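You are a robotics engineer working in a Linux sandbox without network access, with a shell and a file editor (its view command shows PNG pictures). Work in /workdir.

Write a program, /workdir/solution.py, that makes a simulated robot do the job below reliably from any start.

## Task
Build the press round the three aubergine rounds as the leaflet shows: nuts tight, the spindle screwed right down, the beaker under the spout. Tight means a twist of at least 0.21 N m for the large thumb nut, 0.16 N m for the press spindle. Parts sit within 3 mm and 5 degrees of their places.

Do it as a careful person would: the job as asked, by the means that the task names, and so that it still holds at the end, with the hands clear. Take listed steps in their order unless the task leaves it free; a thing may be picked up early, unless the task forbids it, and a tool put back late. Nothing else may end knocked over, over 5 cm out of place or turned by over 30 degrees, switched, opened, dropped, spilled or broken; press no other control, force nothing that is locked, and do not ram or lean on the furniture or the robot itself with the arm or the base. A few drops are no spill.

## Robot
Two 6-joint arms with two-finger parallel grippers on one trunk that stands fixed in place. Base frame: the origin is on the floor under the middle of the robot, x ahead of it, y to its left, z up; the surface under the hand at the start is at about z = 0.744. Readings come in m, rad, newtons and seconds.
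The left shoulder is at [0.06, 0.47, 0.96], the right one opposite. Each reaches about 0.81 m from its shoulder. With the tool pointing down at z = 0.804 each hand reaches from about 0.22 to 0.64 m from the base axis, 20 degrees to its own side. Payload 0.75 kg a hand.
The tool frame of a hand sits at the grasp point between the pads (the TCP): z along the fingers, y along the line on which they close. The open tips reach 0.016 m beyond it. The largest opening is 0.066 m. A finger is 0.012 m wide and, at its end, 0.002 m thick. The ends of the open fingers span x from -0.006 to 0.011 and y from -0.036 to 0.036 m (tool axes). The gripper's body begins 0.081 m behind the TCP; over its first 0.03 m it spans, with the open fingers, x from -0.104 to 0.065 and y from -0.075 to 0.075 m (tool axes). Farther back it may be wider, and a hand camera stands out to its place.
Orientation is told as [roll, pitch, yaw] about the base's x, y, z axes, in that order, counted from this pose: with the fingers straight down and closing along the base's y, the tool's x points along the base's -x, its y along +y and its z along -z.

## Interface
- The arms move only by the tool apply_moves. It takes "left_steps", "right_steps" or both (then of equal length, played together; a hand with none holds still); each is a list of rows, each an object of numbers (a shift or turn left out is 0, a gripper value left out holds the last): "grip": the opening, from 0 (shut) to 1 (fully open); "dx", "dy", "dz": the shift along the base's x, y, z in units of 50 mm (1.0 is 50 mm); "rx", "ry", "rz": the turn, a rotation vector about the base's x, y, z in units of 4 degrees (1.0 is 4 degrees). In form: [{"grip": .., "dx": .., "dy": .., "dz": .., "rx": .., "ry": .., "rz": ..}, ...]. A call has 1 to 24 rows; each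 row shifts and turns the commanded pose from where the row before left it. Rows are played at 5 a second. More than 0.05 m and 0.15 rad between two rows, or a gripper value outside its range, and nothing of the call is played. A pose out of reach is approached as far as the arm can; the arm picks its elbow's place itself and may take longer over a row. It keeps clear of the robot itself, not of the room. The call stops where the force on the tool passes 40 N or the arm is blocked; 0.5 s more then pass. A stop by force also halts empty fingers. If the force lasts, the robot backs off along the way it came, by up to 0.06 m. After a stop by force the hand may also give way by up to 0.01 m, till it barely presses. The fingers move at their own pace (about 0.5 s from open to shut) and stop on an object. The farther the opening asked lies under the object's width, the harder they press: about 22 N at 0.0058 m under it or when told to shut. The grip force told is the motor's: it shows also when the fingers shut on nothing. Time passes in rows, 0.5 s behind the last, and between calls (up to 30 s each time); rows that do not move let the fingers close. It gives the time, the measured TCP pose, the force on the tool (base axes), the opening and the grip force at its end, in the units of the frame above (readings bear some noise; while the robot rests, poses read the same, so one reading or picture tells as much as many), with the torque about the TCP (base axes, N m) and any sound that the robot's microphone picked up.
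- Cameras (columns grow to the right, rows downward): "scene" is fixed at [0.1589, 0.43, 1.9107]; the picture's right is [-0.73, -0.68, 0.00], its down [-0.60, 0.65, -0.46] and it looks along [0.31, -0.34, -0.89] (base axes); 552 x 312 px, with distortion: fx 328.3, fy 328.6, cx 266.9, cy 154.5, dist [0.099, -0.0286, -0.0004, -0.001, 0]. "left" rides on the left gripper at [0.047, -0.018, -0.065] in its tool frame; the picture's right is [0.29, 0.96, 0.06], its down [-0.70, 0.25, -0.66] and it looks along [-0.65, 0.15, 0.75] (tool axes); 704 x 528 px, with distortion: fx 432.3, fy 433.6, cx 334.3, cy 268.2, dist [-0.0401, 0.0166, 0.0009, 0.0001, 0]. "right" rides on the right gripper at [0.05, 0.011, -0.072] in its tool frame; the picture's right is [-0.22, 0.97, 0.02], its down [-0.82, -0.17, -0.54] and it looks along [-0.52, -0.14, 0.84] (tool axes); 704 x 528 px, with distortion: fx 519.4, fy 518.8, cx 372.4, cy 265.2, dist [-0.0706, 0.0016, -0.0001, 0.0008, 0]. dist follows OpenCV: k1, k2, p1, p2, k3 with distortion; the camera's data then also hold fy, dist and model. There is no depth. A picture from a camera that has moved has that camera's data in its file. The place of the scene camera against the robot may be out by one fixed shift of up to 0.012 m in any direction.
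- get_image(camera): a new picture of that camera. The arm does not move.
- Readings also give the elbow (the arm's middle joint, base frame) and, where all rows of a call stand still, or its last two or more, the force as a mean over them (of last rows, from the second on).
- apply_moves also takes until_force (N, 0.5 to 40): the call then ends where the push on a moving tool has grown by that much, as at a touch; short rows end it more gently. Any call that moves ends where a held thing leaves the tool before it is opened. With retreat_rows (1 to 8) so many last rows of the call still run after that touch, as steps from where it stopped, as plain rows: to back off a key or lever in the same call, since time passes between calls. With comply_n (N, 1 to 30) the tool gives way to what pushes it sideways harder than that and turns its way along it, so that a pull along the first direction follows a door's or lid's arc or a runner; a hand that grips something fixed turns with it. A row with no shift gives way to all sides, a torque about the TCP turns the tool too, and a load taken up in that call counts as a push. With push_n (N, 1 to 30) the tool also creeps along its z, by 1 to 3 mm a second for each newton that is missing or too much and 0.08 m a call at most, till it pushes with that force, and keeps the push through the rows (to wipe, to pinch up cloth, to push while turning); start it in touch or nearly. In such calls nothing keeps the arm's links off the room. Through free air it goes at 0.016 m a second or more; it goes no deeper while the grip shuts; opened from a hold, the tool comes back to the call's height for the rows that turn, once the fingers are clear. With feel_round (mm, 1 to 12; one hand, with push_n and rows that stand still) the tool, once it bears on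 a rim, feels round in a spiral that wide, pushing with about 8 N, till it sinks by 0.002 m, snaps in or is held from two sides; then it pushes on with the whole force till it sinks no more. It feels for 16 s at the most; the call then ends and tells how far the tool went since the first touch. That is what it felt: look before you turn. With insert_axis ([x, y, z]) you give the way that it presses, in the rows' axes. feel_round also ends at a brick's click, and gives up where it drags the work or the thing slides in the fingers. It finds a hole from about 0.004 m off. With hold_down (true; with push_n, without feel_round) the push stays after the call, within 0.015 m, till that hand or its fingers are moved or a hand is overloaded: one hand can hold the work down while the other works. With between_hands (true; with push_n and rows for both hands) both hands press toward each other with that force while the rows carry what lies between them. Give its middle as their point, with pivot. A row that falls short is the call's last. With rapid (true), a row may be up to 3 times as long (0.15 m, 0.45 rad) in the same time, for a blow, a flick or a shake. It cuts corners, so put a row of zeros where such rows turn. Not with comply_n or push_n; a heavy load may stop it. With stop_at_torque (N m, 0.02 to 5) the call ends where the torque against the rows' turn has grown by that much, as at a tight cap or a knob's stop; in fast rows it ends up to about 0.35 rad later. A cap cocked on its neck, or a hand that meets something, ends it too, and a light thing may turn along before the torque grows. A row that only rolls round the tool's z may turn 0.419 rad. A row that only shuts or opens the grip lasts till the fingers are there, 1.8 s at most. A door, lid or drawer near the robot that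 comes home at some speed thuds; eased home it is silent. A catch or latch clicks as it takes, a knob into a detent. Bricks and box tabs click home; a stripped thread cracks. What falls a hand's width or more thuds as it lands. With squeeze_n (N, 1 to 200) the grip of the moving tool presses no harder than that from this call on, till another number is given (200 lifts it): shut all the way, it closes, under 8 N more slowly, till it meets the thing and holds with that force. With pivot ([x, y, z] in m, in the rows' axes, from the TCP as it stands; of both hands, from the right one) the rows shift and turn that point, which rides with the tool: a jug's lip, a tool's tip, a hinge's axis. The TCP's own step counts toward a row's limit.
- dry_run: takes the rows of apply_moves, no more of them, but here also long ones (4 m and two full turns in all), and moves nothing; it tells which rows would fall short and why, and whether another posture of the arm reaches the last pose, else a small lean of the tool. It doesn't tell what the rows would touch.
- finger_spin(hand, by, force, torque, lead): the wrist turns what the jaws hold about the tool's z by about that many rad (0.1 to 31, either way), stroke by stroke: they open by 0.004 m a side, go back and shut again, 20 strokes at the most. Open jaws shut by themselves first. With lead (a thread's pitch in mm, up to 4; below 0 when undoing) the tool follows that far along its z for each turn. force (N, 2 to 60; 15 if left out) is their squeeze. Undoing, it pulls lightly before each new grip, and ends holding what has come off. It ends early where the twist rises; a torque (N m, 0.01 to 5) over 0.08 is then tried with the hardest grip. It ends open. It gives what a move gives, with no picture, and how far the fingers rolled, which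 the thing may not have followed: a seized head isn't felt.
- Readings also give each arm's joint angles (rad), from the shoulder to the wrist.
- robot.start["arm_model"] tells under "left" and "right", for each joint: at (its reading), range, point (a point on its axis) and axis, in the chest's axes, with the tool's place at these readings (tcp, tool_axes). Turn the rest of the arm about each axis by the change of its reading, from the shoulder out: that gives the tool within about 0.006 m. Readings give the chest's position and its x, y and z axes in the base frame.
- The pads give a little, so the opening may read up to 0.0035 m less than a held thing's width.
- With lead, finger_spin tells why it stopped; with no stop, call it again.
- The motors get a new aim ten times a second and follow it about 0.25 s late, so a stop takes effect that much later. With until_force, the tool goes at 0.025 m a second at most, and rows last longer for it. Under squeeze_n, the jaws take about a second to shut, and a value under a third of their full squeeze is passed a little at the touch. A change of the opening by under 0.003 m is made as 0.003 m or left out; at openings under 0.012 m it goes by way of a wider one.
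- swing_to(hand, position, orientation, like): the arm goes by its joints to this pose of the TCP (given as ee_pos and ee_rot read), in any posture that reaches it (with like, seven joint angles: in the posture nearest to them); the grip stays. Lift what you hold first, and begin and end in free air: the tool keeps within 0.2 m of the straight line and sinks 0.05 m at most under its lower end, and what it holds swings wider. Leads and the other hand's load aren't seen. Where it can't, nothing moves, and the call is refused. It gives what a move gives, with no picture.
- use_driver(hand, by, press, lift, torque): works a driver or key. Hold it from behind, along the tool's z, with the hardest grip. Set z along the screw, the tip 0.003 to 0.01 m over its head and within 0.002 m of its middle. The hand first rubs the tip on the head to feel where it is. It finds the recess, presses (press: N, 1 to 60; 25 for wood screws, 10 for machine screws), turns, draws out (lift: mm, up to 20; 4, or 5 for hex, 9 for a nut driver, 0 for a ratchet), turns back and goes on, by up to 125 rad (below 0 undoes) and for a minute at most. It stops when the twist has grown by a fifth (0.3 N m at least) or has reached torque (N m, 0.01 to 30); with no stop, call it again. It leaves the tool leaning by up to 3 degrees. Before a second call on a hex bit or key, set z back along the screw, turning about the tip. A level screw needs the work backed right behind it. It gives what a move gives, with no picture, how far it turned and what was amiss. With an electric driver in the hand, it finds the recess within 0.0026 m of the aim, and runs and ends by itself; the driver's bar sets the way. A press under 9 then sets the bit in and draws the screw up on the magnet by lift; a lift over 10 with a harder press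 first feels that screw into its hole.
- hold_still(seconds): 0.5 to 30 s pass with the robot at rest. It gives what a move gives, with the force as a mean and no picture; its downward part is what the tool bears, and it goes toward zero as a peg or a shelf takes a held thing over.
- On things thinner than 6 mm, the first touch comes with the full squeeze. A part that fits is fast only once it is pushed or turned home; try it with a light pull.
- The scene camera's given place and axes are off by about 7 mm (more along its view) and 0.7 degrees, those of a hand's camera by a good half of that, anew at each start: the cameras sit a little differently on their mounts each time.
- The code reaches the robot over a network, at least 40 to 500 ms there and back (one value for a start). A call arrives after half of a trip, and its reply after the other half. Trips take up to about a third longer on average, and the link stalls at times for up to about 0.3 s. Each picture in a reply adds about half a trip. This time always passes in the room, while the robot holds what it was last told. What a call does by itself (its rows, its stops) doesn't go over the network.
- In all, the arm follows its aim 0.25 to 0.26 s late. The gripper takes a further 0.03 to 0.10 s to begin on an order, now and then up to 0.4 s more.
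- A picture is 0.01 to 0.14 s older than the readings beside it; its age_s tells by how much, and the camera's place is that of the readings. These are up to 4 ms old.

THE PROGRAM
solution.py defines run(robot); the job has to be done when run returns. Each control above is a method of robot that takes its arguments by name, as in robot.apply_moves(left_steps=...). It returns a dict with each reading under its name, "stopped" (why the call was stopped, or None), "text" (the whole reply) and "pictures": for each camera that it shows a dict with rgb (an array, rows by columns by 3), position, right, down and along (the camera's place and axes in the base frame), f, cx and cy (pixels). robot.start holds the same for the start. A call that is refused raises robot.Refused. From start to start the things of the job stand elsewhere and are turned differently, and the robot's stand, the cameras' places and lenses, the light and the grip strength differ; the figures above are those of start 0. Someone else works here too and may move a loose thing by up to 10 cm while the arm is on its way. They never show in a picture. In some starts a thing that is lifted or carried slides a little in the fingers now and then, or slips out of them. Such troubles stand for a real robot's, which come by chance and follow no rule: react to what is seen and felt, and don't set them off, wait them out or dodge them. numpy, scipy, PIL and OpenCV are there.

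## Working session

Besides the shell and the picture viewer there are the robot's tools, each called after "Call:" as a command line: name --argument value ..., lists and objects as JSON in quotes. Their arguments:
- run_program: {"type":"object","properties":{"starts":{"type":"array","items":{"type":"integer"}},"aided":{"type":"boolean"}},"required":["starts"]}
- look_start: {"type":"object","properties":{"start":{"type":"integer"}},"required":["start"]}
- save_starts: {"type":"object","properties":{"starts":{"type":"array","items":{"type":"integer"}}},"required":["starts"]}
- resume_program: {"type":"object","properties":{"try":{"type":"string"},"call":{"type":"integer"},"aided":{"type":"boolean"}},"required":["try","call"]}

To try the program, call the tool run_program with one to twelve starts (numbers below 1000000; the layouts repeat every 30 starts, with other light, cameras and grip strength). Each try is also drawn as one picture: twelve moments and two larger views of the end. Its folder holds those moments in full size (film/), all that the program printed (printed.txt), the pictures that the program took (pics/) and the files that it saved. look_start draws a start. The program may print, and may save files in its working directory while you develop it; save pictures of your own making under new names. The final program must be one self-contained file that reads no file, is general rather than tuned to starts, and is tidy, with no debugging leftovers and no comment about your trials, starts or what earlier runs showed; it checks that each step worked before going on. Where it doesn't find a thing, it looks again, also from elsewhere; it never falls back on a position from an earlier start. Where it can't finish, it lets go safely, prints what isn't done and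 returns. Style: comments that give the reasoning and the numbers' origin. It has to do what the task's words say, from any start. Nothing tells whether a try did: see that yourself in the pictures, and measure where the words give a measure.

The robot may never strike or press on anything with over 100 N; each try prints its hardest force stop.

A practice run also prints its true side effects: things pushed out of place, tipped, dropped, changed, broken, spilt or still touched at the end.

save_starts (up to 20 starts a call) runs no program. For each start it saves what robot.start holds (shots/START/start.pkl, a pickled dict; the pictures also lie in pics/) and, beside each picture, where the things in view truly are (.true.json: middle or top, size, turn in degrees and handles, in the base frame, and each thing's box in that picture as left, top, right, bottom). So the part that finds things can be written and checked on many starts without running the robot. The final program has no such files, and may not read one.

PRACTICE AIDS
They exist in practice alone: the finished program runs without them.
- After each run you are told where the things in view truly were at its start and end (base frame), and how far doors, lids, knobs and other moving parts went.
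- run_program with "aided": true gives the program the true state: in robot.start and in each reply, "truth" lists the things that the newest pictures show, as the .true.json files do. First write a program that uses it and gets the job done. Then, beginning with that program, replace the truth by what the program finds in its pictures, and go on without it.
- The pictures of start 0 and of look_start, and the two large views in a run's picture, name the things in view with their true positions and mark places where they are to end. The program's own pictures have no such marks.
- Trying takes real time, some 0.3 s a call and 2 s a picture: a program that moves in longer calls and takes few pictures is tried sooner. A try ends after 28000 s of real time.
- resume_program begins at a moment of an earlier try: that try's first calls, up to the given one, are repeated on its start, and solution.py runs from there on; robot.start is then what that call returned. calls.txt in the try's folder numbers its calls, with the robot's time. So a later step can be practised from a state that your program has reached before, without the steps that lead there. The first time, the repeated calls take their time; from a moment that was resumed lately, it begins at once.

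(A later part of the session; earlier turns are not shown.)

```bash
cd /workdir; cat src/90_job.py; cat dev/h.py dev/r1.py
```

```text
# ---------------------------------------------------------------- the job

# Where the press may be built: mm ahead and to the left of its place, and degrees turned. Its middle stays
# 45 mm behind the board's edge, and its foot clear of the racks.
WORK_PLACES = ((-90, 0, 0), (-92, 15, 10), (-95, 20, 19))


class Builder(Handler):
    def __init__(self, rig):
        super().__init__(rig)
        self.steps = [("find the base", self.survey), ("find the parts", self.take_stock), ("build the press", self.plan_steps)]

    def plan_steps(self):
        """The press stands at the edge of reach, so it is drawn nearer, built, and slid back to where it stood."""
        nearer, orders = self.work_place()
        self.steps += [("draw the press nearer", self.slide_press, nearer), ("check the board", self.check_board, self.board.T)]
        for kind in self.kinds:
            for count, place in enumerate(orders[kind], 1):
                stack = [other for other in orders[kind][:count] if norm((other - place)[:2, 3]) < MM]
                self.steps.append((f"fit {kind.name}", self.fit, kind, stack))
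                if kind.pitch:
                    self.steps.append((f"tighten {kind.name}", self.tighten, kind, place))
        self.steps.insert(-1, ("slide the press back", self.slide_press, self.press.T))

    def work_place(self):
        """Where the hands can best reach into the press, and the order of each kind's places there."""
        options = []
        for x, y, yaw in WORK_PLACES:
            press = self.board.T @ shift(*np.multiply((x, y), self.board.shape.mm)) @ turn(UP, yaw * DEG)
            bodies, orders, total = [self.board, Body(self.press.shape, press)], {}, 0.15 * yaw
            for kind in self.kinds:
                orders[kind], costs = easiest_order(self.rig.arms, kind, press, bodies)
                bodies += [Body(kind.shape, press @ place) for place in kind.places]
                total += sum(costs)
            options.append((total, press, orders))
        note("work places", [option[0] for option in options])
        return min(options, key=lambda option: option[0])[1:]

    def check_board(self, before):
        """If the board has slid along with the press, what lies on it has to be found anew."""
        note("board moved", gap(self.board.T, before) * 1000)
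        if norm(gap(self.board.T, before)[:2] / (2.5, 4)) > MM:
            self.park(self.rig.right)
            self.take_stock()
        else:
            self.board.T = before

    def part_at(self, place):
        return next((part for part in self.parts if part.place is place), None)

    def examine(self, first, parts, play=0.0):
        """Look how a stack of parts sits in the press. Returns them from the lowest one that is amiss on.

        If anything seems amiss, the other arm gives a second opinion, on the press's own place too.
        """
        *lower, top = parts
        # The seams in a stack are faint, but the top one's height vouches for that of the others.
        spreads = [doubt((1, 1, 0.05), 0.01)] * len(lower) + [doubt((1, 1, 2.5), 0.8, lever=top.T[:3, 3] - top.middle)]
        for arm in (first, first.other):
            self.park(arm.other)
            if arm is not first:
                self.find_press(arm, (2, 8, 40))
            pictures = self.inspect(arm, top.sample(), [0.17 + top.kind.radius] * 2, 40 * DEG, top)
            self.register(pictures)
            unseen = [part for part, spread in zip(parts, spreads) if not self.follow_part(pictures, part, spread)]
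            amiss = list(itertools.dropwhile(lambda part: self.sits(part, play), parts))
            if top not in unseen and not amiss:
                return []
        if unseen:
            raise Lost(unseen[-1])
        return amiss

    def sits(self, part, play=0.0):
        """Whether a part is in its place, or at most so much above it."""
        kind, goal = part.kind, self.press.T @ part.place
        above = np.clip((part.middle - put(goal, kind.middle))[2], 0, play)
        off, askew = kind.misfit(part.T, shift(z=above) @ goal)
        note("checked", off * 1000, askew / DEG, put(inv(goal), part.T[:3, 3]) * 1000)
        # Where no fit vouches for the task's 3 mm, twice the pictures' error of 0.4 mm is kept in hand.
        return off < (3 if kind.drop else 2.2) * MM + play / 10 and askew < 4.5 * DEG

    def put_aside(self, arm):
        """Set the held part on the table: in a way that it will stay in if possible, else just as it hangs."""
        part = arm.held
        self.park(arm.other)
        for rests in (part.kind.steady, [shift(z=2 * MM) @ part.kind.lying(DOWN @ arm.hold[:3, :3])]):
            spots = self.spots(part, self.heights(part), rests)
            costs = [self.best_turn(arm, spot, 0.025)[0] for spot in spots]
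            if min(costs, default=99) < HOPELESS:
                return self.set_down(arm, spots[np.argmin(costs)])
        raise Mishap(f"there is no room to put the {part.kind.name} down")

    def lifting(self, part):
        """The best way to take a part, wherever it is to go."""
        return first_leg(self.rig.arms, part, None, 0, self.heights(part), ())

    def clear_away(self, part):
        leg = self.lifting(part)
        self.locate(leg.arm, part, leg.pose)
        leg = self.lifting(part)
        self.pick(part, leg)
        if leg.arm.held:
            self.put_aside(leg.arm)

    def fetch(self, kind, place):
        """Get a part of this kind into a hand that can fit it."""
        loose = [part for part in self.parts if part.kind is kind and part.place is None]
        if not loose:
            self.hunt(kind, put(self.board.T, [0.12, 0.35 if kind.side == "left" else -0.3, 0]))
            loose = self.parts[-1:]
        # One that lies amiss in the press is in the way of any other, and whatever lies on it is in its way.
        strays = [part for part in loose if norm((part.middle - self.press.T[:3, 3])[:2]) < 0.1]
        strays.sort(key=lambda part: part.middle[2])
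        while len(strays) > 1:
            self.clear_away(strays.pop())
        legs = {part: self.plan(part, place) for part in strays or loose}
        part = min(legs, key=lambda part: legs[part].cost)
        leg = legs[part]
        # A loose neighbour is put aside if that is less trouble than reaching past it.
        for other in self.around(part.middle, 0.1)[2:]:
            if leg.cost > 2 * REGRIP and other is not part and other.place is None:
                freed = self.plan(part, place, other)
                note("freed of", other.kind.name, leg.cost, freed.cost, self.lifting(other).cost)
                if freed.cost + REGRIP + self.lifting(other).cost / 2 < leg.cost:
                    self.clear_away(other)
                    leg = freed
        for _ in range(5):
            self.locate(leg.arm, part, leg.pose)
            leg = self.plan(part, place)
            self.pick(part, leg)
            if leg.arm.held and leg.spot is None:
                return leg.arm
            if leg.arm.held:
                self.set_down(leg.arm, leg.spot)
            leg = self.plan(part, place)
        raise Mishap(f"the {kind.name} does not come into a good grip")

    def fit(self, kind, stack):
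        """Have a part sit in each place of a stack. A screwed one only has to stand on its thread."""
        arm = self.rig.left
        for place in stack:
            if not self.part_at(place):
                try:
                    arm = self.fetch(kind, place)
                    part = self.insert(arm, place)
                except Slipped as slip:
                    # If that was right over its place, it may well have slid home.
                    part = slip.part
                    if part.kind is not kind or norm(part.middle[:2] - (self.press.T @ place)[:2, 3]) > 8 * MM:
                        raise
                # Threads take hold some five turns from home.
                part.place, part.T = place, self.press.T @ place @ shift(z=5.5 * kind.pitch)
        amiss = self.examine(arm.other, [self.part_at(place) for place in stack], kind.drop if kind.pitch else 0)
        for part in amiss:
            part.place = None
        if amiss:
            raise Mishap(f"the {kind.name} does not sit in its place")

    def tighten(self, kind, place):
        if not self.part_at(place):
            self.fit(kind, [place])
        part = self.part_at(place)
        tight = self.screw(part)
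        if self.examine(self.nearer_arm(part.middle).other, [part]) or not tight:
            raise Mishap(f"the {kind.name} is not tight")

    def recover(self, lost=None):
        """Get the hands empty and clear, and find what has gone astray."""
        if lost in self.parts:
            self.parts.remove(lost)
        for arm, way in itertools.product(self.rig.arms, (self.put_aside, self.put_aside, self.let_go)):
            with suppress(Mishap):
                if arm.held:
                    way(arm)
        for arm in self.rig.arms:
            self.park(arm)
        if lost:
            self.hunt(lost.kind, lost.middle)

    def persist(self, step, *arguments):
        trouble = None
        for _ in range(5):
            try:
                if trouble:
                    self.recover(getattr(trouble, "part", None))
                return step(*arguments)
            except Mishap as mishap:
                note("MISHAP", mishap, [l.split()[-1] for l in traceback.format_exc().split("\n") if l.startswith("  File")])
                trouble = mishap
        raise trouble

    def build(self):
        try:
            while self.steps:
                self.persist(*self.steps[0][1:])
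                del self.steps[0]
                checkpoint(self)
        except Mishap as mishap:
            print(f"Stopped: {mishap}. Not done:", ", ".join(step[0] for step in self.steps))
        try:
            self.persist(self.recover)
        except Mishap as mishap:
            print(f"The hands could not be cleared: {mishap}")


def run(robot):
    Builder(Rig(robot)).build()
# ---- dev harness
import pickle,time,traceback,os
LOG=open('log.txt','w'); CALLS=[0]; T0=time.time(); SHOWN=[0]
np.set_printoptions(precision=2,suppress=True,linewidth=250)
def _f(a):
    if isinstance(a,(float,np.floating)): return f'{a:.3f}'
    if isinstance(a,list) and a and isinstance(a[0],(float,np.floating)): return str(np.array(a))
    return str(a)
def note(*a,show=None):
    tag=''
    if show:
        pics,bodies,others=show; ims=[]
        for p in pics:
            im=(255*(p.rgb[...,::-1]/255.)**.8).astype(np.uint8).copy()
            for b in bodies:
                o=Outline(p,b,[*bodies,*others])
                if not len(o.pixels): continue
                off,w=p.nearest_edges(o.pixels,o.normals,3)
                for u,of,ww in zip(o.pixels,off,w): cv2.circle(im,tuple(np.round(u*8).astype(int)),5,(0,255,0) if ww>0 and abs(of)<1 else (255,100,0),-1,cv2.LINE_AA,3)
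            ims.append(im[::-1,::-1])
        tag=f'v{CALLS[0]:04d}.jpg'; cv2.imwrite(tag,np.hstack(ims),[1,88])
    print(f'{CALLS[0]} {time.time()-T0:.0f}s',*map(_f,a),tag,file=LOG,flush=True)
TRACE=open('trace.txt','w')
def trace(arm,path,touching,through):
    r=arm.rig.reply
    print(CALLS[0],f"{r['clock']:.0f}",arm.side[0],len(path),'T' if touching else 'F',int(through),gap(arm.T,arm.true_pose(path[-1]))*1000,'dq',(arm.q-path[-1])*1000,'way',arm.way.astype(int),'q',arm.q,'F',r[arm.side+'_contact_force'],r[arm.side+'_torque'],f'{arm.opening*1000:.1f}',file=TRACE,flush=True)
class Counted:
    def __init__(s,r): s.r=r; s.start=r.start; s.Refused=r.Refused
    def __getattr__(s,k):
        if k.startswith('__'): raise AttributeError(k)
        def f(**a):
            out=getattr(s.r,k)(**a); CALLS[0]+=1
            if out.get('stopped'): note('STOP',out['stopped'])
            t=out.get('text','')
            for l in t.split('\n'):
                if 'sound' in l.lower() or 'heard' in l.lower(): note('SOUND',l[:200])
            if out.get('truth'):
                for t in out['truth']: print(CALLS[0],t,file=TR,flush=True)
            return out
        return f
    def __reduce__(s): return (int,(0,))
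TR=open('truth.txt','w')
class _P(pickle.Pickler):
    def persistent_id(s,o):
        if isinstance(o,type) and globals().get(o.__name__) is o and o.__module__==Body.__module__: return o.__name__
class _U(pickle.Unpickler):
    def persistent_load(s,k): return globals()[k]
def save(b,name):
    _P(open(f'cp_{name}.pkl','wb')).dump((CALLS[0],b)); note('CHECKPOINT',name)
def checkpoint(b): save(b,'survey' if b.steps and b.steps[0][0]=='build the press' else f'{len(b.steps):02d}'); note('NEXT',b.steps[:1] and b.steps[0][0])
def load(robot,f):
    CALLS[0],b=_U(open(f,'rb')).load(); b.rig.robot=Counted(robot); s=b.board.shape.mm/MM
    new={k.name:k for k in leaflet(s)}; b.kinds=list(new.values()); b.press.shape=base_shape(s); b.board.shape=board_shape(s)
    if any(k in f for k in ('019_','020_')):
        for o in (b.press,b.board): o.T=shift(z=-1.9*s*MM)@o.T
        for p in b.parts:
            if p.place is not None: p.place=shift(z=1.9*s*MM)@p.place
            elif p not in (b.rig.left.held,b.rig.right.held): p.T=shift(z=-1.2*MM)@p.T
        if hasattr(b,'pl'): b.pl=shift(z=1.9*s*MM)@b.pl
    for p in b.parts: p.kind=new[p.kind.name]; p.shape=p.kind.shape; p.missed=[]
    b.steps=[tuple(new[a.name] if isinstance(a,Kind) else a for a in st) for st in b.steps]
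    return b
def run(robot):
    b=Builder(Rig(Counted(robot)))
    try: b.build()
    except Exception as e: note(traceback.format_exc()); print(repr(e))
    save(b,'end')
```

```bash
cd /workdir; cat src/62_kinds.py src/65_planning.py
```

```text
# ---------------------------------------------------------------- the parts and the leaflet's steps

PAD = np.array([3.7, 0, 11.8]) * MM     # where the fingers bear, in the tool frame: 4 mm behind their ends
ROUND = 24                              # a round part is tried at so many turns
DRAG = 99                               # marks a pinch that can only drag: the pads hold a mere 0.07 N m about their line


class Grasp:
    def __init__(self, tool, width, cost):
        self.tool, self.width, self.cost = tool, width, cost

    def opening(self, spare):
        """An opening in whole mm that leaves so many mm on each side."""
        return min(round(self.width / MM + 2 * spare), 66)


class Kind:
    """A kind of part. Its origin is the middle of its underside as it sits in the press.

    spins, flips: it looks the same after one so-manyth of a turn about z, and upside down.
    tilts: degrees about x and y by which it may also lie on the table.
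    pinches: for each a point, the line of closing, the width there, and how much it is to be shunned.
    places: x, y, z and turn in the press. It comes in at the height `clear`, goes down `aside` off its place,
    meets a close fit at the height `entry`, and may be let go `drop` above its place.
    squeeze, weight: in N. pitch: of its thread. black: the height of a black knob on it.
    usual: so many of its ways to lie are looked for first; it rocks by so many degrees in them, and can be set
    down in those that are steady.
    """

    def __init__(self, name, shape, side, spins, flips, tilts, pinches, places, clear,
                 entry=None, aside=0, drop=0, squeeze=FULL_SQUEEZE, weight=0,
                 pitch=0, black=None, usual=1, rocks=0.5, steady=(0,)):
        self.name, self.shape, self.side, self.spins, self.pinches = name, shape, side, spins, pinches
        self.squeeze, self.pitch, self.usual, self.rocks = squeeze, pitch * shape.mm, usual, rocks
        self.weight = weight * (shape.mm / MM) ** 3
        self.points = skin(shape.corners, 7 * MM)
        corners = np.concatenate(shape.corners)
        self.middle = UP * corners[:, 2].max() / 2
        self.radius = norm(corners - self.middle).max()
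        ways_up = [np.eye(4), shift(*2 * self.middle) @ turn(EX, np.pi)][:1 + flips]
        self.likes = np.array([turn(UP, 2 * np.pi * k / spins) @ up for up in ways_up for k in range(spins)])
        self.rests = [self.lying(rot(np.multiply((*tilt, 0), DEG))) for tilt in [(0, 0), *tilts]]
        self.steady = [self.rests[k] for k in steady]
        self.places = [shift(*np.multiply(place[:3], shape.mm)) @ turn(UP, place[3] * DEG) for place in places]
        self.clear, self.aside, self.drop = clear * shape.mm, aside * shape.mm, drop * shape.mm
        self.entry = entry and entry * shape.mm
        self.black = black and UP * black * shape.mm

    def lying(self, R):
        """Its pose on the ground when turned that way, with its middle over the origin."""
        T = frame(R) @ shift(*-self.middle)
        return shift(z=-put(T, np.concatenate(self.shape.corners))[:, 2].min()) @ T

    def period(self, rest):
        """After what turn about the vertical it looks the same, lying that way."""
        if abs(rest[2, 2]) > 0.99:
            return 2 * np.pi / self.spins if self.spins < 8 else 0
        return np.pi if len(self.likes) > self.spins else 2 * np.pi

    @cached_property
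    def grasps(self):
        """Each pinch from every angle, with the camera to either side, that keeps the hand off the part."""
        grasps, widest = [], 105 if len(self.likes) > self.spins else 172.5
        for point, axis, width, cost in self.pinches:
            ahead = -UP if axis[2] == 0 else EX
            for angle, side in itertools.product(np.arange(-widest, widest + 1, 7.5) * DEG, (1, -1)):
                y, z = side * axis, rot(axis * angle) @ ahead
                R = np.c_[np.cross(y, z), y, z]
                grasp = Grasp(frame(R, np.multiply(point, self.shape.mm) - R @ PAD), width * self.shape.mm, cost)
                if not self.shape.holds(put(grasp.tool, np.concatenate(hand_points(grasp.opening(3))[:2]))).any():
                    grasps.append(grasp)
        return grasps

    @cached_property
    def too_low(self):
        """Which grasps would put the hand into the table, whichever steady way the part lies on it."""
        lying = np.concatenate([rest @ self.likes for rest in self.steady])
        return np.array([put(lying @ grasp.tool, hand_points(grasp.opening(5))[1])[..., 2].min(1).max() < 5 * MM
                         for grasp in self.grasps])

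    def misfit(self, T, goal):
        """By how many m and rad the part at T misses the goal."""
        turns = inv(goal) @ T @ self.likes
        cosine = turns[:, 2, 2] if self.spins >= 8 else (np.trace(turns, axis1=1, axis2=2) - 2) / 2
        return norm(put(T, self.middle) - put(goal, self.middle)), np.arccos(min(cosine.max(), 1))


def leaflet(scale):
    """The kinds of part in the leaflet's order."""
    def posts(z):
        return [(0, POST_Y, z, 0), (0, -POST_Y, z, 0)]

    def outward(degrees):
        return rot(UP * degrees * DEG)[:, 0]

    sleeve_top, stack_top, stave_top, bar_top = BLOCK_TOP + 50, FLOOR + 3 * 18, SLOT_BOTTOM + 100, POST_TOP + 16
    on_side = [(90, 0)]
    return [
        # Aubergine dents from 7 N on. It is held high up, or the fingertips would drag the round below.
        Kind("aubergine round", Shape(scale).cylinder(28.7, 0, 18, bevel=1.5, top=0.3).circle(27.5, 18),
             "right", ROUND, True, on_side, [((0, 0, 12), EY, 58, 0), ((0, 0, 9), UP, 18, 3)],
             [(0, 0, FLOOR + 18 * k, 0) for k in range(3)], clear=stack_top, squeeze=4),
        Kind("sleeve", Shape(scale, 1.5).cylinder(12.7, 0, 50).circle(8.8, 50).circle(8.8, 0, face=-1),
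             "right", ROUND, True, on_side, [((0, 0, 37), EY, 26, 0), ((0, 0, 25), EY, 26, 1), ((0, 0, 25), UP, 50, 2)],
             posts(BLOCK_TOP), clear=STUD_TOP + 10, entry=POST_TOP, drop=4, weight=1, usual=2),
        Kind("hoop", hoop_shape(scale), "right", 2, True, [(0, 10), (0, -10), (6, 0), (-6, 0)],
             [(56.7 * outward(a) + z * UP, outward(a), 4, z / 4 - 1) for a in range(-60, 61, 15) for z in (6, 8.5)]
             + [((0, 72, 8), EX, 30, DRAG)],
             [(0, 0, sleeve_top, 0)], clear=STUD_TOP + 18, entry=POST_TOP, drop=4, weight=1.6, rocks=4),
        Kind("stave", Shape(scale, 2).box((-5.9, 5.9), (-12.8, 12.8), (0, 100), bevel=0.7),
             "left", 2, True, [(90, 0), (0, 90)],
             [((0, 0, 88), EX, 12, 0), ((0, 0, 90), EY, 26, 0.3), ((0, 0, 62), EX, 12, 2), ((0, 0, 62), EY, 26, 2)],
             [(*46 * outward(a)[:2], SLOT_BOTTOM, a) for a in (45, 0, 90, 135, -45, 180, -90, -135)],
             clear=stave_top + 13, entry=FLOOR, aside=-3, drop=6, steady=(0, 2)),
        Kind("pressing plate", plate_shape(scale),
             "right", ROUND, False, [(130, 0), (180, 0)], [((0, 0, 31), EY, 23, 0), ((-27, 0, 6), UP, 11, 2)],
             [(0, 0, stack_top, 0)], clear=stave_top + 13, entry=stave_top),
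        Kind("crossbar", crossbar_shape(scale), "left", 2, True, [(0, 28), (0, -28), (0, 90)],
             [((0, y, 8.5), EX, 32, cost) for y, cost in ((0, 0), (12, 1.3), (20, 4), (45, DRAG), (80, DRAG))]
             + [((0, 0, 8), UP, 16, 2)],
             [(0, 0, POST_TOP, 0)], clear=STUD_TOP + 18, entry=STUD_TOP, drop=2, weight=2.7, usual=3, rocks=5),
        Kind("thumb nut", nut_shape(scale), "left", ROUND, False, [(90, 0), (180, 0), (22, 0), (45, 0), (67, 0)],
             [((0, 0, 10), EY, 30.5, 0), ((0, 0, 7.4), UP, 14.8, 2), ((3, 0, 12.5), EY, 30.5, 2),
              ((4.5, 0, 14.5), EY, 30.5, 5)],
             posts(bar_top), clear=STUD_TOP + 10, entry=STUD_TOP, drop=10, pitch=1.25, squeeze=22, usual=6, rocks=7, steady=(0, 1, 2)),
        Kind("spindle", spindle_shape(scale), "left", 8, False, [(91, 0), (76, 0), (62, 0), (106, 0), (180, 0)],
             [((0, 0, 65), EY, 40.4, 0), ((0, 0, 49), EY, 12, 2), ((0, 0, 24), EY, 11, 4), ((-14, 0, 66), UP, 14, 3)]
             + [(3 * outward(a) + z * UP, outward(a + 90), 11, 7.5 - z / 10) for a in (-15, 0, 15) for z in (13, 25)],
             [(0, 0, bar_top - 35.7, 0)], clear=STUD_TOP + 5, entry=bar_top, drop=20, pitch=1.75, squeeze=14, black=66, usual=5, rocks=7, steady=(2,)),
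        Kind("beaker", beaker_shape(scale),
             "right", ROUND, False, [(90, 0), (180, 0)], [((0, 0, 25), EY, 44, 0)],
             [(-90.5, 0, 5.4, 0)], clear=25, aside=-18, squeeze=10),
    ]


class Part(Body):
    def __init__(self, kind, T):
        super().__init__(kind.shape, T)
        self.kind = kind
        self.place = None       # in the press, once it is fitted
        self.missed = []        # tool poses from which taking it has failed

    @property
    def middle(self):
        return put(self.T, self.kind.middle)

    def match(self, pictures, spread, others, tries):
        """Find the pose within the doubt. The flats of a screwed part may be turned any way."""
        before, fits = self.T, []
        if self.kind.pitch:
            spread = either(spread, doubt(0, (0, 0, 9), before))
        for roll in (0, 15, -15) if self.kind.spins == 8 else (0,):
            self.T = before @ turn(UP, roll * DEG)
            fits.append((match(pictures, self, spread, others, tries), self.T))
        score, self.T = max(fits, key=lambda fit: fit[0])
        return score

    def sample(self):
        """A dozen points spread over the part."""
        return put(self.T, np.random.default_rng(0).permutation(self.kind.points)[:12])
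# ---------------------------------------------------------------- choosing grips

# What it costs when the fingertips, the rest of the hand or the forearm keep only so many mm from other things.
CRAMP = ((-1, 0, 1.5, 3, 6, 12), (99, 3, 0.8, 0.3, 0, 0), (99, 12, 6, 2.5, 0.8, 0), (99, 30, 20, 10, 4, 0))
HOPELESS = 60
REGRIP = 5
# A part at the edge of reach can be taken at a slant, and then tips into the closing grip; or the fingers can
# come down wide open, astride of something. Each makeshift: its price, degrees of tilt and turn, mm more opening.
MAKESHIFTS = sorted((abs(tilt) / 4 + (tilt / 8) ** 2 + abs(yaw) / 2.5 + wider / 8, tilt, yaw, wider)
                    for tilt in (-24, -16, -8, -4, 0, 4, 8, 16, 24)
                    for yaw in (-36, -24, -12, -8, -4, 0, 4, 8, 12, 24, 36) for wider in (0, 16))


def strain(arm, poses, opening, heights, rise, limit=HOPELESS):
    """What speaks against each tool pose, if the hand also has to reach so much higher; exact up to the limit."""
    q = arm.joints(poses)
    room = np.minimum(leeway(q), leeway(arm.joints(shift(z=rise) @ poses)))
    lean = np.arccos(np.clip(-poses[..., 2, 2], -1, 1))
    cost = 3 * np.clip(1 - room / 0.25, 0, 1) ** 2 + 0.7 * lean ** 2 + 0.2 * q[..., 3] ** 2 + 0.03 * q[..., 5] ** 2
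    # Closing askew, one finger comes first and shoves the part.
    cost += 4 * abs(poses[..., 2, 1]) + 99 * (room < 0) + 99 * (lean > 92 * DEG)
    points = hand_points(opening)
    members = (poses, points[0]), (poses, *points[1:]), (arm.forearm(q), forearm_points())
    for (T, *clouds), prices in zip(members, CRAMP[1:]):
        worth = cost < limit
        cost[worth] += np.interp(heights.clearance(T[worth], *clouds), CRAMP[0], prices)
    return cost


def grip_costs(arm, kind, T, heights, spare, rise, makeshift=MAKESHIFTS[0], limits=HOPELESS):
    """For each of the kind's grasps on a part at T: the least cost, exact up to its limit, and that tool pose."""
    price, tilt, yaw, wider = makeshift
    square = T @ kind.likes @ np.array([grasp.tool for grasp in kind.grasps])[:, None]
    pads, hinges = square[..., :3, :] @ np.r_[PAD, 1], unit(np.cross(square[..., :3, 1], UP))
    R = Rotation.from_rotvec(hinges.reshape(-1, 3) * tilt * DEG).as_matrix().reshape(*hinges.shape, 3)
    R = about(2, yaw * DEG) @ R @ square[..., :3, :3]
    poses = frames(R, pads - R @ PAD)
    openings = np.array([grasp.opening(spare) for grasp in kind.grasps])
    # A wide pinch that is far askew bears on two corners, and flips the part out.
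    askew = np.array([grasp.width for grasp in kind.grasps]) * np.sin(max(abs(tilt), abs(yaw)) * DEG)
    prices = price + 2 * np.maximum(askew / MM - 7.5, 0)
    costs, limits = np.empty(poses.shape[:2]), (limits - prices)[:, None]
    for opening in set(openings):
        these = openings == opening
        costs[these] = strain(arm, poses[these], min(opening + wider, 66), heights, rise, limits[these])
        for k in map(tuple, np.argwhere(these[:, None] & (costs < limits)) if price else ()):
            # The open fingertips have to miss the part, and the nearly shut fingers whatever they are astride of.
            if (kind.shape.holds(put(inv(T) @ poses[k], hand_points(opening)[0])).any()
                    or wider and heights.margin(put(poses[k], hand_points(opening - 5)[2])) < 0):
                costs[k] = 99
    return costs.min(1) + prices, poses[np.arange(len(poses)), costs.argmin(1)]


class Leg(NamedTuple):
    """One carry: the arm takes the part by a grasp at a tool pose, and brings it to a spot, or else to its goal."""
    cost: float
    arm: Arm
    grasp: Grasp
    pose: np.ndarray
    opening: float
    spot: np.ndarray


def first_leg(arms, part, goal, rise, heights, spots):
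    """The beginning of the cheapest way to the goal, setting the part down on up to two of the spots."""
    kind = part.kind
    own = np.array([grasp.cost for grasp in kind.grasps])
    far = min(norm(part.middle - arm.shoulder) for arm in arms) > 0.66

    def take(makeshifts):
        legs, least = [], HOPELESS + 1
        for makeshift, (k, arm) in itertools.product(makeshifts, enumerate(arms)):
            rest = np.where(far & (own == DRAG), (own + onward).min() + 2 * REGRIP, own + onward[k])
            if len(legs) < 2 or (makeshift[0] + rest.min() + 1 < least and norm(part.middle - arm.shoulder) < 0.8 + kind.radius):
                costs, poses = grip_costs(arm, kind, part.T, heights, 5, 0.025, makeshift, least - rest)
                costs += 5 * np.maximum(shoulder_load(arm.joints(poses), kind.weight) - LIFTABLE, 0)
                for T in part.missed:
                    costs += REGRIP * (norm((poses - T)[:, :3, :3]).max(1) < 0.3)
                best = (costs + rest).argmin()
                legs.append(Leg((costs + rest)[best], arm, kind.grasps[best], poses[best],
                                (kind.grasps[best].opening(5) + makeshift[3]) * MM, [*spots, None][via[k, best]]))
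                least = min(least, legs[-1].cost)
        return min(legs, key=lambda leg: leg.cost)

    # An unsteady grasp counts again where the part has to be fitted.
    onward = np.array([own if goal is None else own + grip_costs(arm, kind, goal, heights, 2.5, rise)[0] for arm in arms])
    via = np.full(onward.shape, -1)
    direct = take(MAKESHIFTS[:1])
    if direct.cost < (own + onward).min() + REGRIP:
        return direct
    there = np.array([[grip_costs(arm, kind, T, heights, 5, 0.025)[0] for arm in arms] for T in spots])
    for _ in range(2 if len(spots) else 0):
        through = there + (there + own + onward).min((1, 2), keepdims=True) + REGRIP
        via = np.where(through.min(0) < onward, through.argmin(0), via)
        onward = np.minimum(onward, through.min(0))
    return take(MAKESHIFTS)


def easiest_order(arms, kind, press, bodies):
    """The order in which to fill a kind's places, and what each then costs.

    Staves get in each other's way: the one that is easiest with all others there comes last, and so on.
    """
    own = np.array([grasp.cost for grasp in kind.grasps])
    left, order, costs = [Body(kind.shape, press @ place) for place in kind.places], [], []

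    def cost(part):
        heights = Heights([body for body in (*bodies, *left) if body is not part], press[2, 3] - 0.01)
        goal = shift(z=kind.drop) @ part.T
        rise = press[2, 3] + kind.clear - goal[2, 3]
        return min((grip_costs(arm, kind, goal, heights, 2.5, rise)[0] + 2 * own + 99 * kind.too_low).min()
                   + REGRIP * (arm.side != kind.side) for arm in arms)

    while left:
        least, last = min((cost(left[k]), k) for k in (range(len(left)) if len(kind.places) > 3 else [-1]))
        order.insert(0, inv(press) @ left.pop(last).T)
        costs.insert(0, least)
    return order, costs


def best_stroke(arms, kind, seat, heights):
    """The arm and the tool poses of the best clockwise stroke for turning a part that is down in its seat.

    The press is too far off for an upright hand, so the hand leans, and swings round the thread's axis.
    Strokes are multiples of 45 degrees, so that the fingers meet the flats alike each time.
    """
    point, _, width, _ = kind.pinches[0]
    options = []
    for arm, lean, roll in itertools.product(arms, np.arange(0, 61, 7.5) * DEG, (0, np.pi)):
        R = leaned(np.arange(180, -180, -7.5) * DEG, lean, roll)
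        poses = frames(R, put(seat, np.multiply(point, kind.shape.mm)) - R @ PAD)
        cost = strain(arm, poses, round(width) + 10, heights, kind.drop)
        for count in (6, 12, 18, 24):
            worst = np.lib.stride_tricks.sliding_window_view(cost, count + 1).max(1)
            options.append((worst.min() + 20 / count, arm, poses[worst.argmin():][:count + 1]))
    return min(options, key=lambda option: option[0])
```

```bash
cd /workdir; cat src/40_kinematics.py src/50_arms.py src/35_finding.py
```

```text
# ---------------------------------------------------------------- the arms' build (from arm_model)

UPPER_ARM, FOREARM, HAND, KINK = 0.30586, 0.3, 0.19975, 0.19597
# The joints are kept off their stops, off a straight elbow and off a straight wrist.
LOWEST = np.array([-1.45, -0.7, 0.48, -1.7, 0.25, -2.95])
HIGHEST = np.array([1.45, 1.2, 2.3, 1.7, 2.1, 2.95])
STOPS = np.array([[-3, -1.8, 0.25, -3, -1.8, -3.04], [3, 1.215, 3.1, 3, 2.19, 3.04]])
DOWN = np.diag([-1.0, 1, -1])
WIDEST = 0.066
LIFTABLE = 10.15        # N m; the shoulder stalls at about 10.45


def about(axis, angles):
    R = np.zeros((*np.shape(angles), 3, 3))
    i, j = (axis + 1) % 3, (axis + 2) % 3
    R[..., axis, axis] = 1
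    R[..., i, i] = R[..., j, j] = np.cos(angles)
    R[..., j, i] = np.sin(angles)
    R[..., i, j] = -R[..., j, i]
    return R


def frames(R, p):
    T = np.zeros((*np.broadcast_shapes(R.shape[:-2], np.shape(p)[:-1]), 4, 4))
    T[..., :3, :3], T[..., :3, 3], T[..., 3, 3] = R, p, 1
    return T


def leaned(toward, lean, roll=0.0):
    """Tool axes with the fingers leaning from straight down toward a heading."""
    return about(2, toward) @ about(1, -lean) @ DOWN @ about(2, roll)


def links(shoulder, q):
    """Elbow, wrist and tool axes for the joints (waist, shoulder, elbow, roll, pitch, roll)."""
    waist = about(2, q[..., 0])
    elbow = shoulder + UPPER_ARM * (waist @ about(1, q[..., 1] + KINK - np.pi / 2))[..., 0]
    forearm = waist @ about(1, q[..., 1] + q[..., 2] - np.pi / 2)
    axes = forearm @ about(0, q[..., 3]) @ about(1, q[..., 4]) @ about(0, q[..., 5]) @ about(1, np.pi / 2)
    return elbow, elbow + FOREARM * forearm[..., 0], axes


def forward(shoulder, q):
    _, wrist, axes = links(shoulder, q)
    return frames(axes, wrist + HAND * axes[..., 2])


def tool_steps(a, b):
    """How the tool shifts and turns from each of the joints a to those of b."""
    A, B = forward(0, a), forward(0, b)
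    turns = Rotation.from_matrix(B[..., :3, :3] @ A[..., :3, :3].swapaxes(-1, -2)).as_rotvec()
    return np.c_[(B - A)[:, :3, 3], turns]


def joint_rates(q):
    """How the tool shifts and turns with each joint: 6 x 6."""
    return tool_steps(q, q + 1e-6 * np.eye(6)).T / 1e-6


def row_shares(steps):
    """How much each step takes of what a row may do, 0.05 m and 0.15 rad."""
    return np.maximum(norm(steps[:, :3]) / 0.05, norm(steps[:, 3:]) / 0.15)


def backward(shoulder, T):
    """The joints for tool poses, elbow up and wrist bent down. Out of reach, the arm comes out straight."""
    x, y, z = np.moveaxis(T[..., :3, 3] - HAND * T[..., :3, 2] - shoulder, -1, 0)
    cosine = (x * x + y * y + z * z - UPPER_ARM ** 2 - FOREARM ** 2) / (2 * UPPER_ARM * FOREARM)
    bend = np.arccos(np.clip(cosine, -1, 1))
    rise = np.arctan2(z, np.hypot(x, y)) + np.arctan2(FOREARM * np.sin(bend), UPPER_ARM + FOREARM * np.cos(bend))
    waist = np.arctan2(y, x)
    W = about(1, rise - bend) @ about(2, -waist) @ T[..., :3, :3] @ about(1, -np.pi / 2)
    return np.stack([waist, np.pi / 2 - KINK - rise, bend + KINK, np.arctan2(W[..., 1, 0], -W[..., 2, 0]),
                     np.arccos(np.clip(W[..., 0, 0], -1, 1)), np.arctan2(W[..., 0, 1], W[..., 0, 2])], -1)


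def leeway(q):
    """How far (rad) the joints are from their limits; below 0 the pose can't be held."""
    return np.minimum(q - LOWEST, HIGHEST - q).min(-1)


def shoulder_load(q, weight):
    """The torque (N m) on the shoulder from the arm's own weight, lumped at three points, and from a load."""
    elbow, wrist, axes = links(0, q)
    return norm((8 * elbow + 7.9 * wrist + (3.65 + weight) * (wrist + HAND * axes[..., 2]))[..., :2])
# ---------------------------------------------------------------- driving the arms

# Friction leaves each joint so far (rad) behind its aim, whichever way it last went; measured in small steps.
SLACK = np.array([2, 17, 7.5, 3, 4.5, 2.7]) / 1000
# Each joint also sags by so much (rad) per m of the hand's lever, and the shoulder's slack grows with that lever.
SAG = np.array([0, 46, 16, 28, 25, 0]) / 1000
# How far an arm may be from its drawing: joint zeros, the shoulder's seat, the camera's seat (m, rad).
FAULT_SIZES = np.r_[20, 8, 6, 40, 40, 50, [1.5] * 3, [8] * 3, [0.6] * 3, [4] * 3] / 1000
FULL_SQUEEZE = 200
NEARLY_STRAIGHT = 0.95      # of the elbow


class Mishap(Exception):
    """A step went wrong in a way that another attempt may mend."""


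class NoWay(Mishap):
    """No clear path leads where an arm should go."""


class Lost(Mishap):
    def __init__(self, part):
        super().__init__(f"the {part.kind.name} is not where it was")
        self.part = part


class Slipped(Lost):
    """The part has left the fingers."""


class Arm:
    def __init__(self, rig, side):
        start = rig.robot.start
        self.rig, self.side = rig, side
        self.sign = 1 if side == "left" else -1
        self.shoulder = np.add(start["chest position"], start["arm_model"][side]["point"][1])
        self.faults = np.zeros(18)
        self.held = self.hold = None        # the part in the fingers, and its pose in the tool frame
        self.read(start)
        self.way, self.bias, self.slack = np.zeros(6), np.zeros(6), SLACK.copy()
        self.aim = self.q + self.lag(self.q)
        self.lag_doubt = np.diag(np.r_[[0.002] * 3, [0.005] * 3, 0.2 * SLACK, 0.15 * SLACK] ** 2)
        self.told_mount = inv(self.told) @ Picture(start["pictures"][side]).T
        self.mount = self.told_mount

    def read(self, reply):
        turned = Rotation.from_euler("xyz", reply[self.side + "_ee_rot"]).as_matrix()
        self.told = frame(turned @ DOWN, reply[self.side + "_ee_pos"])
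        self.q = backward(self.shoulder, self.told)
        self.opening = reply[self.side + "_opening"]
        if self.held:
            self.held.T = self.T @ self.hold

    @property
    def other(self):
        return self.rig.arms[self.sign > 0]

    def forearm(self, q):
        elbow, wrist, _ = links(self.shoulder, q + self.faults[:6])
        along = unit(wrist - elbow)
        across = unit(np.cross(UP, along))
        return frames(np.stack([along, across, np.cross(along, across)], -1), elbow)

    def body(self):
        shape = Shape().join(hand_shape(round(self.opening / MM)), self.T, 0)
        return Body(shape.join(forearm_shape(), self.forearm(self.q)), np.eye(4))

    def clouds(self, q):
        """For each posture, points all over the hand, its load and the forearm."""
        load = [put(self.hold, self.held.kind.points)] if self.held else []
        hand = np.concatenate([*hand_points(round(self.opening / MM))[:2], *load])
        return np.concatenate([put(self.true_pose(q), hand), put(self.forearm(q), forearm_points())], 1)

    def true_pose(self, q, faults=None):
        faults = self.faults if faults is None else faults
        return nudged(shift(*self.shoulder), faults[6:12]) @ forward(0, q + faults[:6])

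    def joints(self, T):
        return backward(0, inv(nudged(shift(*self.shoulder), self.faults[6:12])) @ T) - self.faults[:6]

    def camera(self, faults=None):
        """The camera in the tool frame."""
        return nudged(np.eye(4), (self.faults if faults is None else faults)[12:]) @ self.mount

    @property
    def T(self):
        return self.true_pose(self.q)

    def look(self):
        picture = Picture(self.rig.robot.get_image(camera=self.side)["pictures"][self.side])
        self.q = backward(self.shoulder, picture.T @ inv(self.told_mount))
        picture.arm, picture.q, picture.opening = self, self.q, self.opening
        picture.screens = [self.other.body()]
        return self.place_camera(picture)

    def place_camera(self, picture):
        tool = self.true_pose(picture.q)
        picture.T = tool @ self.camera()
        picture.cover(fingers_shape(picture.opening), tool)
        return picture

    def find_mount(self, pictures):
        """The open fingers, dark in every picture, show where the camera truly sits."""
        light = np.percentile([picture.rgb.max(2) for picture in pictures], 75, axis=0)
        shadow = np.minimum(light, np.percentile(light, 22) + 60)
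        data = self.rig.robot.start["pictures"][self.side]
        picture = Picture({**data, "rgb": np.dstack([shadow] * 3), "dist": np.zeros(5)})
        picture.T, picture.grain = self.told_mount, 1.5
        fingers, fits = Body(fingers_shape(WIDEST), np.eye(4)), []
        # A camera's told place is worst along its view.
        for deeper in np.arange(-24, 25, 6) * MM:
            fingers.T = shift(*deeper * picture.T[:3, 2])
            search([picture], fingers, doubt(4.5, 0.25), tries=8000)
            refine([picture], [fingers], {fingers: (np.eye(4), doubt(8, 0.25))}, reaches=(10, 6, 4, 3, 2))
            fits.append((agreement([picture], fingers)[0], fingers.T))
        score, found = max(fits, key=lambda fit: fit[0])
        note("mount", [fit[0] for fit in fits], found[:3, 3] @ picture.T[:3, :3] * 1000)
        if score < 0.4:
            raise Mishap(f"the {self.side} camera does not show its fingers")
        picture.T = self.mount = inv(found) @ self.told_mount
        picture.cover(fingers.shape, np.eye(4))
        self.view = picture         # tells which points of the tool frame the camera sees

    def lag(self, q):
        lever = joint_rates(q)[2]
        return self.bias + SAG * lever + self.way * self.slack * [1, 0.1 - 1.9 * lever[1], 1, 1, 1, 1]

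    def aims(self, path):
        """What to ask of the joints so that they follow the path in spite of their friction."""
        # A joint with next to nothing to do is left in the middle of its slack, where nothing stirs it.
        busy = abs(np.array(path) - self.q).max(0) > np.array([0.5, 0.6, 1, 2, 1.5, 2]) / 1000
        out, last, self.way = [], self.q, np.zeros(6)
        for q in path:
            moves = busy & (abs(q - last) > 0.0004)
            self.way = np.where(moves, np.sign(q - last), self.way)
            last = np.where(moves, q, last)
            out.append(np.clip(q + self.lag(q), *STOPS))
        return out

    def learn_lag(self, travel):
        """A Kalman filter for the commanded pose, the sag and the slack, after a move through free air.

        Each call lands some 0.5 mm off at random, and leaves the commanded pose 0.3 mm further astray.
        """
        to_joints = np.linalg.pinv(joint_rates(self.q))
        travel = min(travel, 1)
        self.lag_doubt += np.diag(np.r_[[0.0003] * 3, [0.0005] * 3, 0.4 * travel * SLACK, 0.15 * travel * SLACK] ** 2)
        seen = np.c_[-to_joints, np.eye(6), np.diag(self.way)]
        scatter = to_joints @ doubt(0.45, 0.14)
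        noise = scatter @ scatter.T + np.diag((0.0005 + self.slack * (self.way == 0)) ** 2)
        gain = self.lag_doubt @ seen.T @ np.linalg.inv(seen @ self.lag_doubt @ seen.T + noise)
        change = gain @ (self.aim - self.q - self.lag(self.q))
        self.lag_doubt -= gain @ seen @ self.lag_doubt
        self.aim = self.aim + to_joints @ change[:6]
        self.bias += change[6:12]
        self.slack = np.clip(self.slack + change[12:], 0.4 * SLACK, 1.8 * SLACK)

    def rows(self, aims):
        rows = []
        for aim in aims:
            for count in itertools.count(int(abs(aim - self.aim).max() / 0.25) + 1):
                q = np.linspace(self.aim, aim, count + 1)
                steps = tool_steps(q[:-1], q[1:])
                if row_shares(steps).max() < 0.99:
                    break
            rows += [dict(zip(("dx", "dy", "dz", "rx", "ry", "rz"), step))
                     for step in (steps / np.repeat([0.05, 4 * DEG], 3)).tolist()]
            self.aim = aim
        return rows

    def reset_aim(self):
        """A row that fell short leaves the commanded pose out of reach; swing_to sets it outright."""
        self.aim = np.clip(self.q, LOWEST, HIGHEST)
        T = forward(self.shoulder, self.aim)
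        self.rig.call("swing_to", hand=self.side, position=T[:3, 3].tolist(),
                      orientation=Rotation.from_matrix(T[:3, :3] @ DOWN).as_euler("xyz").tolist(),
                      like=np.insert(self.aim, 2, 0).tolist())

    def line(self, T, step, start=None):
        """Joints along the straight way to T, so far apart."""
        start = self.T if start is None else start
        whole = gap(T, start)
        count = int(max(norm(whole[:3]), 0.2 * norm(whole[3:])) / step) + 1
        return [self.joints(nudged(start, whole * k / count)) for k in range(1, count + 1)]

    def lifted(self, q, heights):
        """Joints that hold the tool so much higher than q does.

        If the shoulder of a nearly straight arm rises while its elbow bends, their friction reads as 35 N, and a
        load takes that past the 40 N that stop the arm. So the elbow yields nothing, and the tool drifts outward.
        """
        T, shifts = self.true_pose(q), np.outer(heights, UP)
        if self.held and q[2] < NEARLY_STRAIGHT:
            wrist = links(0, q)[1]
            shifts = unit(wrist + shifts) * np.maximum(norm(wrist + shifts), norm(wrist) + MM)[:, None] - wrist
        return self.joints(frames(T[:3, :3], T[:3, 3] + shifts))

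    def follow(self, path, **how):
        return self.rig.play({self: path}, **how)

    def go(self, T, step=0.012, **how):
        path = self.line(T, step)
        return self.follow(path + path[-1:], **how)

    def grip(self, width, squeeze=FULL_SQUEEZE):
        self.rig.call("apply_moves", **{self.side + "_steps": [{"grip": min(width / WIDEST, 1)}]}, squeeze_n=squeeze)


class Rig:
    def __init__(self, robot):
        self.robot = robot
        self.arms = self.left, self.right = Arm(self, "left"), Arm(self, "right")

    def call(self, control, **arguments):
        try:
            reply = self.reply = getattr(self.robot, control)(**arguments)
        except self.robot.Refused as refusal:
            raise Mishap(f"{control} was refused: {refusal}") from refusal
        for arm in self.arms:
            arm.read(reply)
        return reply

    def play(self, paths, touching=False, **options):
        """Lead arms along joint paths together. Tells whether they got through without a stop."""
        before = {arm: arm.q for arm in paths}
        through = self.send({arm: arm.rows(arm.aims(path)) for arm, path in paths.items()}, **options)
        for arm in paths:
            trace(arm, paths[arm], touching, through)
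            if through and not touching:
                arm.learn_lag(abs(arm.q - before[arm]).max())
        return through

    def send(self, rows, **options):
        length = max(map(len, rows.values()))
        for first in range(0, length, 24):
            reply = self.call("apply_moves", **options, **{
                arm.side + "_steps": (steps + [{"dx": 0.0}] * (length - len(steps)))[first:first + 24]
                for arm, steps in rows.items()})
            cut_short = reply["stopped"] or "out of reach" in reply["text"]
            for arm in rows if cut_short else ():
                arm.aim = arm.q.copy()
                arm.lag_doubt[:6, :6] += doubt(4, 0.6) ** 2
                if not reply["stopped"]:
                    note("SHORT", [k + str(v) for k, v in reply.items() if "out of reach" in k])
                    arm.reset_aim()
            for arm in rows:
                if arm.held and (arm.opening < 0.6 * MM or "left the tool" in (reply["stopped"] or "")):
                    part, arm.held = arm.held, None
                    raise Slipped(part)
            if cut_short:
                return False
        return True

    def scene(self):
        return Picture(self.robot.get_image(camera="scene")["pictures"]["scene"])


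def fit_faults(arms, press, sightings):
    """Set both arms' faults and the press's pose so that all pictures agree. Returns the press's size factor.

    Each sighting is a picture, the press's pose in its camera's frame, and the information on that pose.
    """
    weights = []
    for picture, _, information in sightings:
        # Beside the picture's own noise, an arm's pose is good to 0.4 mm and 0.1 degrees at the camera.
        noise = doubt(0.4, 0.1, lever=press.T[:3, 3] - picture.eye)
        weights.append(np.linalg.inv(np.linalg.cholesky(noise @ noise.T + 6 * np.linalg.inv(information + np.eye(6)))))
    # The press stands level, and that fixes the frame.
    sizes = np.r_[0.03, 0.03, 0.03, 0.0001, 0.0001, 0.2, 0.05, FAULT_SIZES, FAULT_SIZES]

    def misfits(x):
        x, out = x * sizes, []
        for (picture, seen, _), weight in zip(sightings, weights):
            faults = x[7:].reshape(2, -1)[arms.index(picture.arm)]
            camera = picture.arm.true_pose(picture.q, faults) @ picture.arm.camera(faults)
            out.append(weight @ gap(camera @ frame(seen[:3, :3], seen[:3, 3] * (1 + x[6])), nudged(press.T, x[:6])))
        return np.array(out)

    x = np.zeros(len(sizes))
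    for tolerance in (100, 20, 6, 6, 6):
        now = misfits(x)
        trust = 1 / (1 + (norm(now)[:, None] / tolerance) ** 2)
        J = np.array([((misfits(x + 1e-4 * d) - now) * trust).ravel() for d in np.eye(len(x))]).T / 1e-4
        x -= np.linalg.solve(J.T @ J + np.eye(len(x)), J.T @ (now * trust).ravel() + x)
    x *= sizes
    press.T = nudged(press.T, x[:6])
    for arm, faults in zip(arms, x[7:].reshape(2, -1)):
        arm.faults = faults
    return 1 + x[6]
class Plan:
    """Level edges as on a drawing from above, layer by layer: an edge in a layer shows there from every side."""
    CELL, LAYER, RIM = 2 * MM, 3 * MM, 60 * MM

    def __init__(self, pictures, points, known):
        for picture, body in itertools.product(pictures, known):
            Outline(picture, body, known).blot_out()
        Picture.edge_maps.fget.cache_clear()
        self.pictures, self.low = pictures, points.min(0)[:2] - self.RIM
        self.size = np.ceil((points.max(0)[:2] + self.RIM - self.low) / self.CELL).astype(int)
        self.layers = {}

    def layer(self, index):
        """Edges as complex numbers (how clear, and twice the direction), and how dark it is there."""
        if index not in self.layers:
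            total, views = np.zeros((*self.size, 3), np.float32), np.full(self.size, 0.5, np.float32)
            fine = self.CELL / 2
            sheet = np.array([[0, fine, self.low[0] - fine / 2], [fine, 0, self.low[1] - fine / 2],
                              [0, 0, index * self.LAYER], [0, 0, 1]])
            x, y = (self.low[k] + self.CELL * np.arange(self.size[k], dtype=np.float32) for k in (0, 1))
            for picture in self.pictures:
                H = picture.K @ (inv(picture.T) @ sheet)[:3]
                flat, free = (cv2.warpPerspective(image, H, 2 * self.size[::-1], flags=cv2.WARP_INVERSE_MAP | 1)
                              for image in (picture.smooth, picture.free))
                edges = doubled_slopes(flat)
                edges /= (cv2.magnitude(*cv2.split(edges)) + (4 * picture.grain) ** 2)[..., None]
                drop = (picture.eye[2] - index * self.LAYER) ** 2
                steep = drop / (drop + (x[:, None] - picture.eye[0]) ** 2 + (y - picture.eye[1]) ** 2)
                weight = np.float32(free[::2, ::2] * steep ** 2)
                dark = np.clip(2.2 - 2.5 * flat[::2, ::2].max(2) / picture.light, 0, 1)
                edges = cv2.resize(edges, self.size[::-1], interpolation=cv2.INTER_AREA)
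                total += np.dstack([edges, dark]) * weight[..., None]
                views += weight
            a, b, dark = cv2.split(cv2.GaussianBlur(total / views[..., None], (0, 0), 0.6))
            self.layers[index] = a + np.complex64(1j) * b, cv2.blur(dark, (5, 5))
        return self.layers[index]

    def under(self, point):
        """The layer of a point of a part, and the slices that pair the part's places with the point's."""
        i, j, k = np.round(point / [self.CELL, self.CELL, self.LAYER]).astype(int)
        rows, columns = self.size
        return (self.layer(k), np.s_[max(-i, 0):rows - i, max(-j, 0):columns - j],
                np.s_[max(i, 0):rows + i, max(j, 0):columns + j])

    def places(self, kind, rest, yaws, grounds):
        """The likeliest poses of a part that rests that way on one of the grounds, with their scores."""
        lying, eye = Shape().join(kind.shape, rest), np.array([1e-4, 1e-4, 10])
        points, tangents, weights = lying.edges(eye)
        seen = np.flatnonzero((weights > 0.25) & (abs(tangents[:, 2]) < 0.7) & ~lying.hides(points, eye, -1.2 * MM))
        seen = np.random.default_rng(0).permutation(seen)[:70]
        points, ways = points[seen], np.exp(2j * heading(tangents[seen].T))
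        best, which = np.zeros(self.size, np.float32), np.zeros(self.size, int)
        poses = [shift(z=ground) @ turn(UP, yaw) for yaw in yaws for ground in grounds]
        for index, T in enumerate(poses):
            score = 1
            for group in crosswise(ways, 1):
                total = np.zeros(self.size, np.complex64)
                for point, way in zip(put(T, points[group]), np.complex64(ways[group] * np.exp(2j * heading(T[:, 0])))):
                    (edges, _), here, there = self.under(point)
                    total[here] += edges[there] * way
                score = score * np.sqrt(np.maximum(total.real, 0) / max(group.sum(), 1))
            if kind.black is not None:
                (_, dark), here, there = self.under(put(T @ rest, kind.black))
                score[here] *= 0.3 + 1.7 * dark[there]
            which[score > best] = index
            best = np.maximum(best, score)
        peaks = np.argwhere(best == cv2.dilate(best, np.ones((9, 9))))
        peaks = peaks[np.argsort(-best[tuple(peaks.T)])[:60]]
        return [(best[i, j], shift(*self.low + self.CELL * np.array([i, j])) @ poses[which[i, j]] @ rest) for i, j in peaks]

    def guesses(self, kind, rests, grounds):
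        """Scores and poses, best first. From above a part looks much alike end for end, so both ways round are kept."""
        step, found = min(15 * DEG, 3.5 * MM / kind.radius), []
        for rest in rests:
            for first in np.arange(0, kind.period(rest) or 1, np.pi):
                found += self.places(kind, rest, first + np.arange(0, min(kind.period(rest), np.pi) + 1e-9, step), grounds)
        return sorted(found, key=lambda pair: -pair[0])


def red_ring(picture, height):
    """Where a picture shows the press's tray, a red ring round a grey floor, at about that height: one point or none."""
    cell = 3 * MM
    grid = np.moveaxis(np.mgrid[0.3:0.8:cell, -0.35:0.4:cell, height:height + 0.5], 0, -1)[:, :, 0]
    flat = cv2.remap(picture.smooth, np.float32(picture.pixels(grid)), None, cv2.INTER_LINEAR) + 8
    radius = norm(np.moveaxis(np.mgrid[-22:23, -22:23], 0, -1)) * cell
    ring, floor = abs(radius - 54 * MM) < 9 * MM, radius < 32 * MM
    redness = np.log(flat[..., 0] / flat[..., 1])
    # The least red quarter of the ring counts, so that a red bar doesn't pass for it.
    quarter = ring * np.outer(*[np.arange(45) < 23] * 2)
    quarters = [cv2.filter2D(redness, -1, np.rot90(quarter / quarter.sum(), k).copy()) for k in range(4)]
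    score = (np.min(quarters, 0) - 0.7 * cv2.filter2D(redness, -1, floor / floor.sum())) * picture.shows(grid)
    # In plain view the tray scores 0.4 to 1.1; wood and the leaflet's drawings reach 0.3.
    return grid[score >= max(score.max(), 0.42)]
```

```bash
cd /workdir; cat dev/mi.sh dev/lg.sh; bash dev/mi.sh 042 | cut -c1-200 | head -60
```

```text
#!/bin/bash
grep -E 'MISHAP|SOUND|SHORT|hunted|Traceback' runs/$1_start*/log.txt | sed -E "s/runs.$1_start//; s/.log.txt//; s/ [0-9]+s / /; s/MISHAP //; s/'//g; s/persist, //; s/ v[0-9]+.jpg//" | awk '{split($1,a,":"); k=$0; sub(/^[^ ]+ /,"",k); k=a[1]" "k; if(!(k in n)){o[++c]=k}; n[k]=n[k]" "a[2]} END{for(i=1;i<=c;i++) print o[i],"@"n[o[i]]}' | cut -c1-200
#!/bin/bash
# lg.sh run start [from to] [exclude-regex]
awk -v a=${3:-0} -v b=${4:-99999} '$1+0>=a && $1+0<=b' /workdir/runs/$1_start$2/log.txt | sed -E 's/ +/ /g; s/\[ /[/g; s/ \]/]/g; s/^([0-9]+) [0-9]+s/\1/; s/ v[0-9]+.jpg//' | grep -vE "${5:- press \[|CHECKP|glance|at grasp}" | cut -c1-${W:-130}
107 the thumb nut does not turn in the fingers [tighten, screw, stroke]  @ 1111
111 the thumb nut is not where it was [fit, fetch, locate]  @ 899
111 hunted 0.704 0.275 0 @ 911
112 the spindle is not where it was [fit, fetch, pick, follow, play, send]  @ 1126
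112 the left arm was stopped on its way [recover, park, move]  @ 1127
112 hunted 0.597 0.526 0 @ 1140
114 the stave is not where it was [fit, fetch, locate]  @ 668 685 744 775 796
114 hunted 0.765 0.214 0 @ 680
114 hunted 0.756 0.210 1 @ 699
114 hunted 0.700 0.161 1 @ 711
114 hunted 0.700 0.361 1 @ 724
114 hunted 0.700 -0.039 0 @ 738 769
114 hunted 0.747 -0.111 1 @ 758
114 hunted 0.747 -0.111 0 @ 789
115 the stave sits badly in the fingers [fit, insert]  @ 543 581
115 the stave keeps sliding in the fingers [fit, insert]  @ 671 718
115 the stave is not where it was [fit, fetch, locate]  @ 739
115 hunted 0.272 0.097 0 @ 751
```

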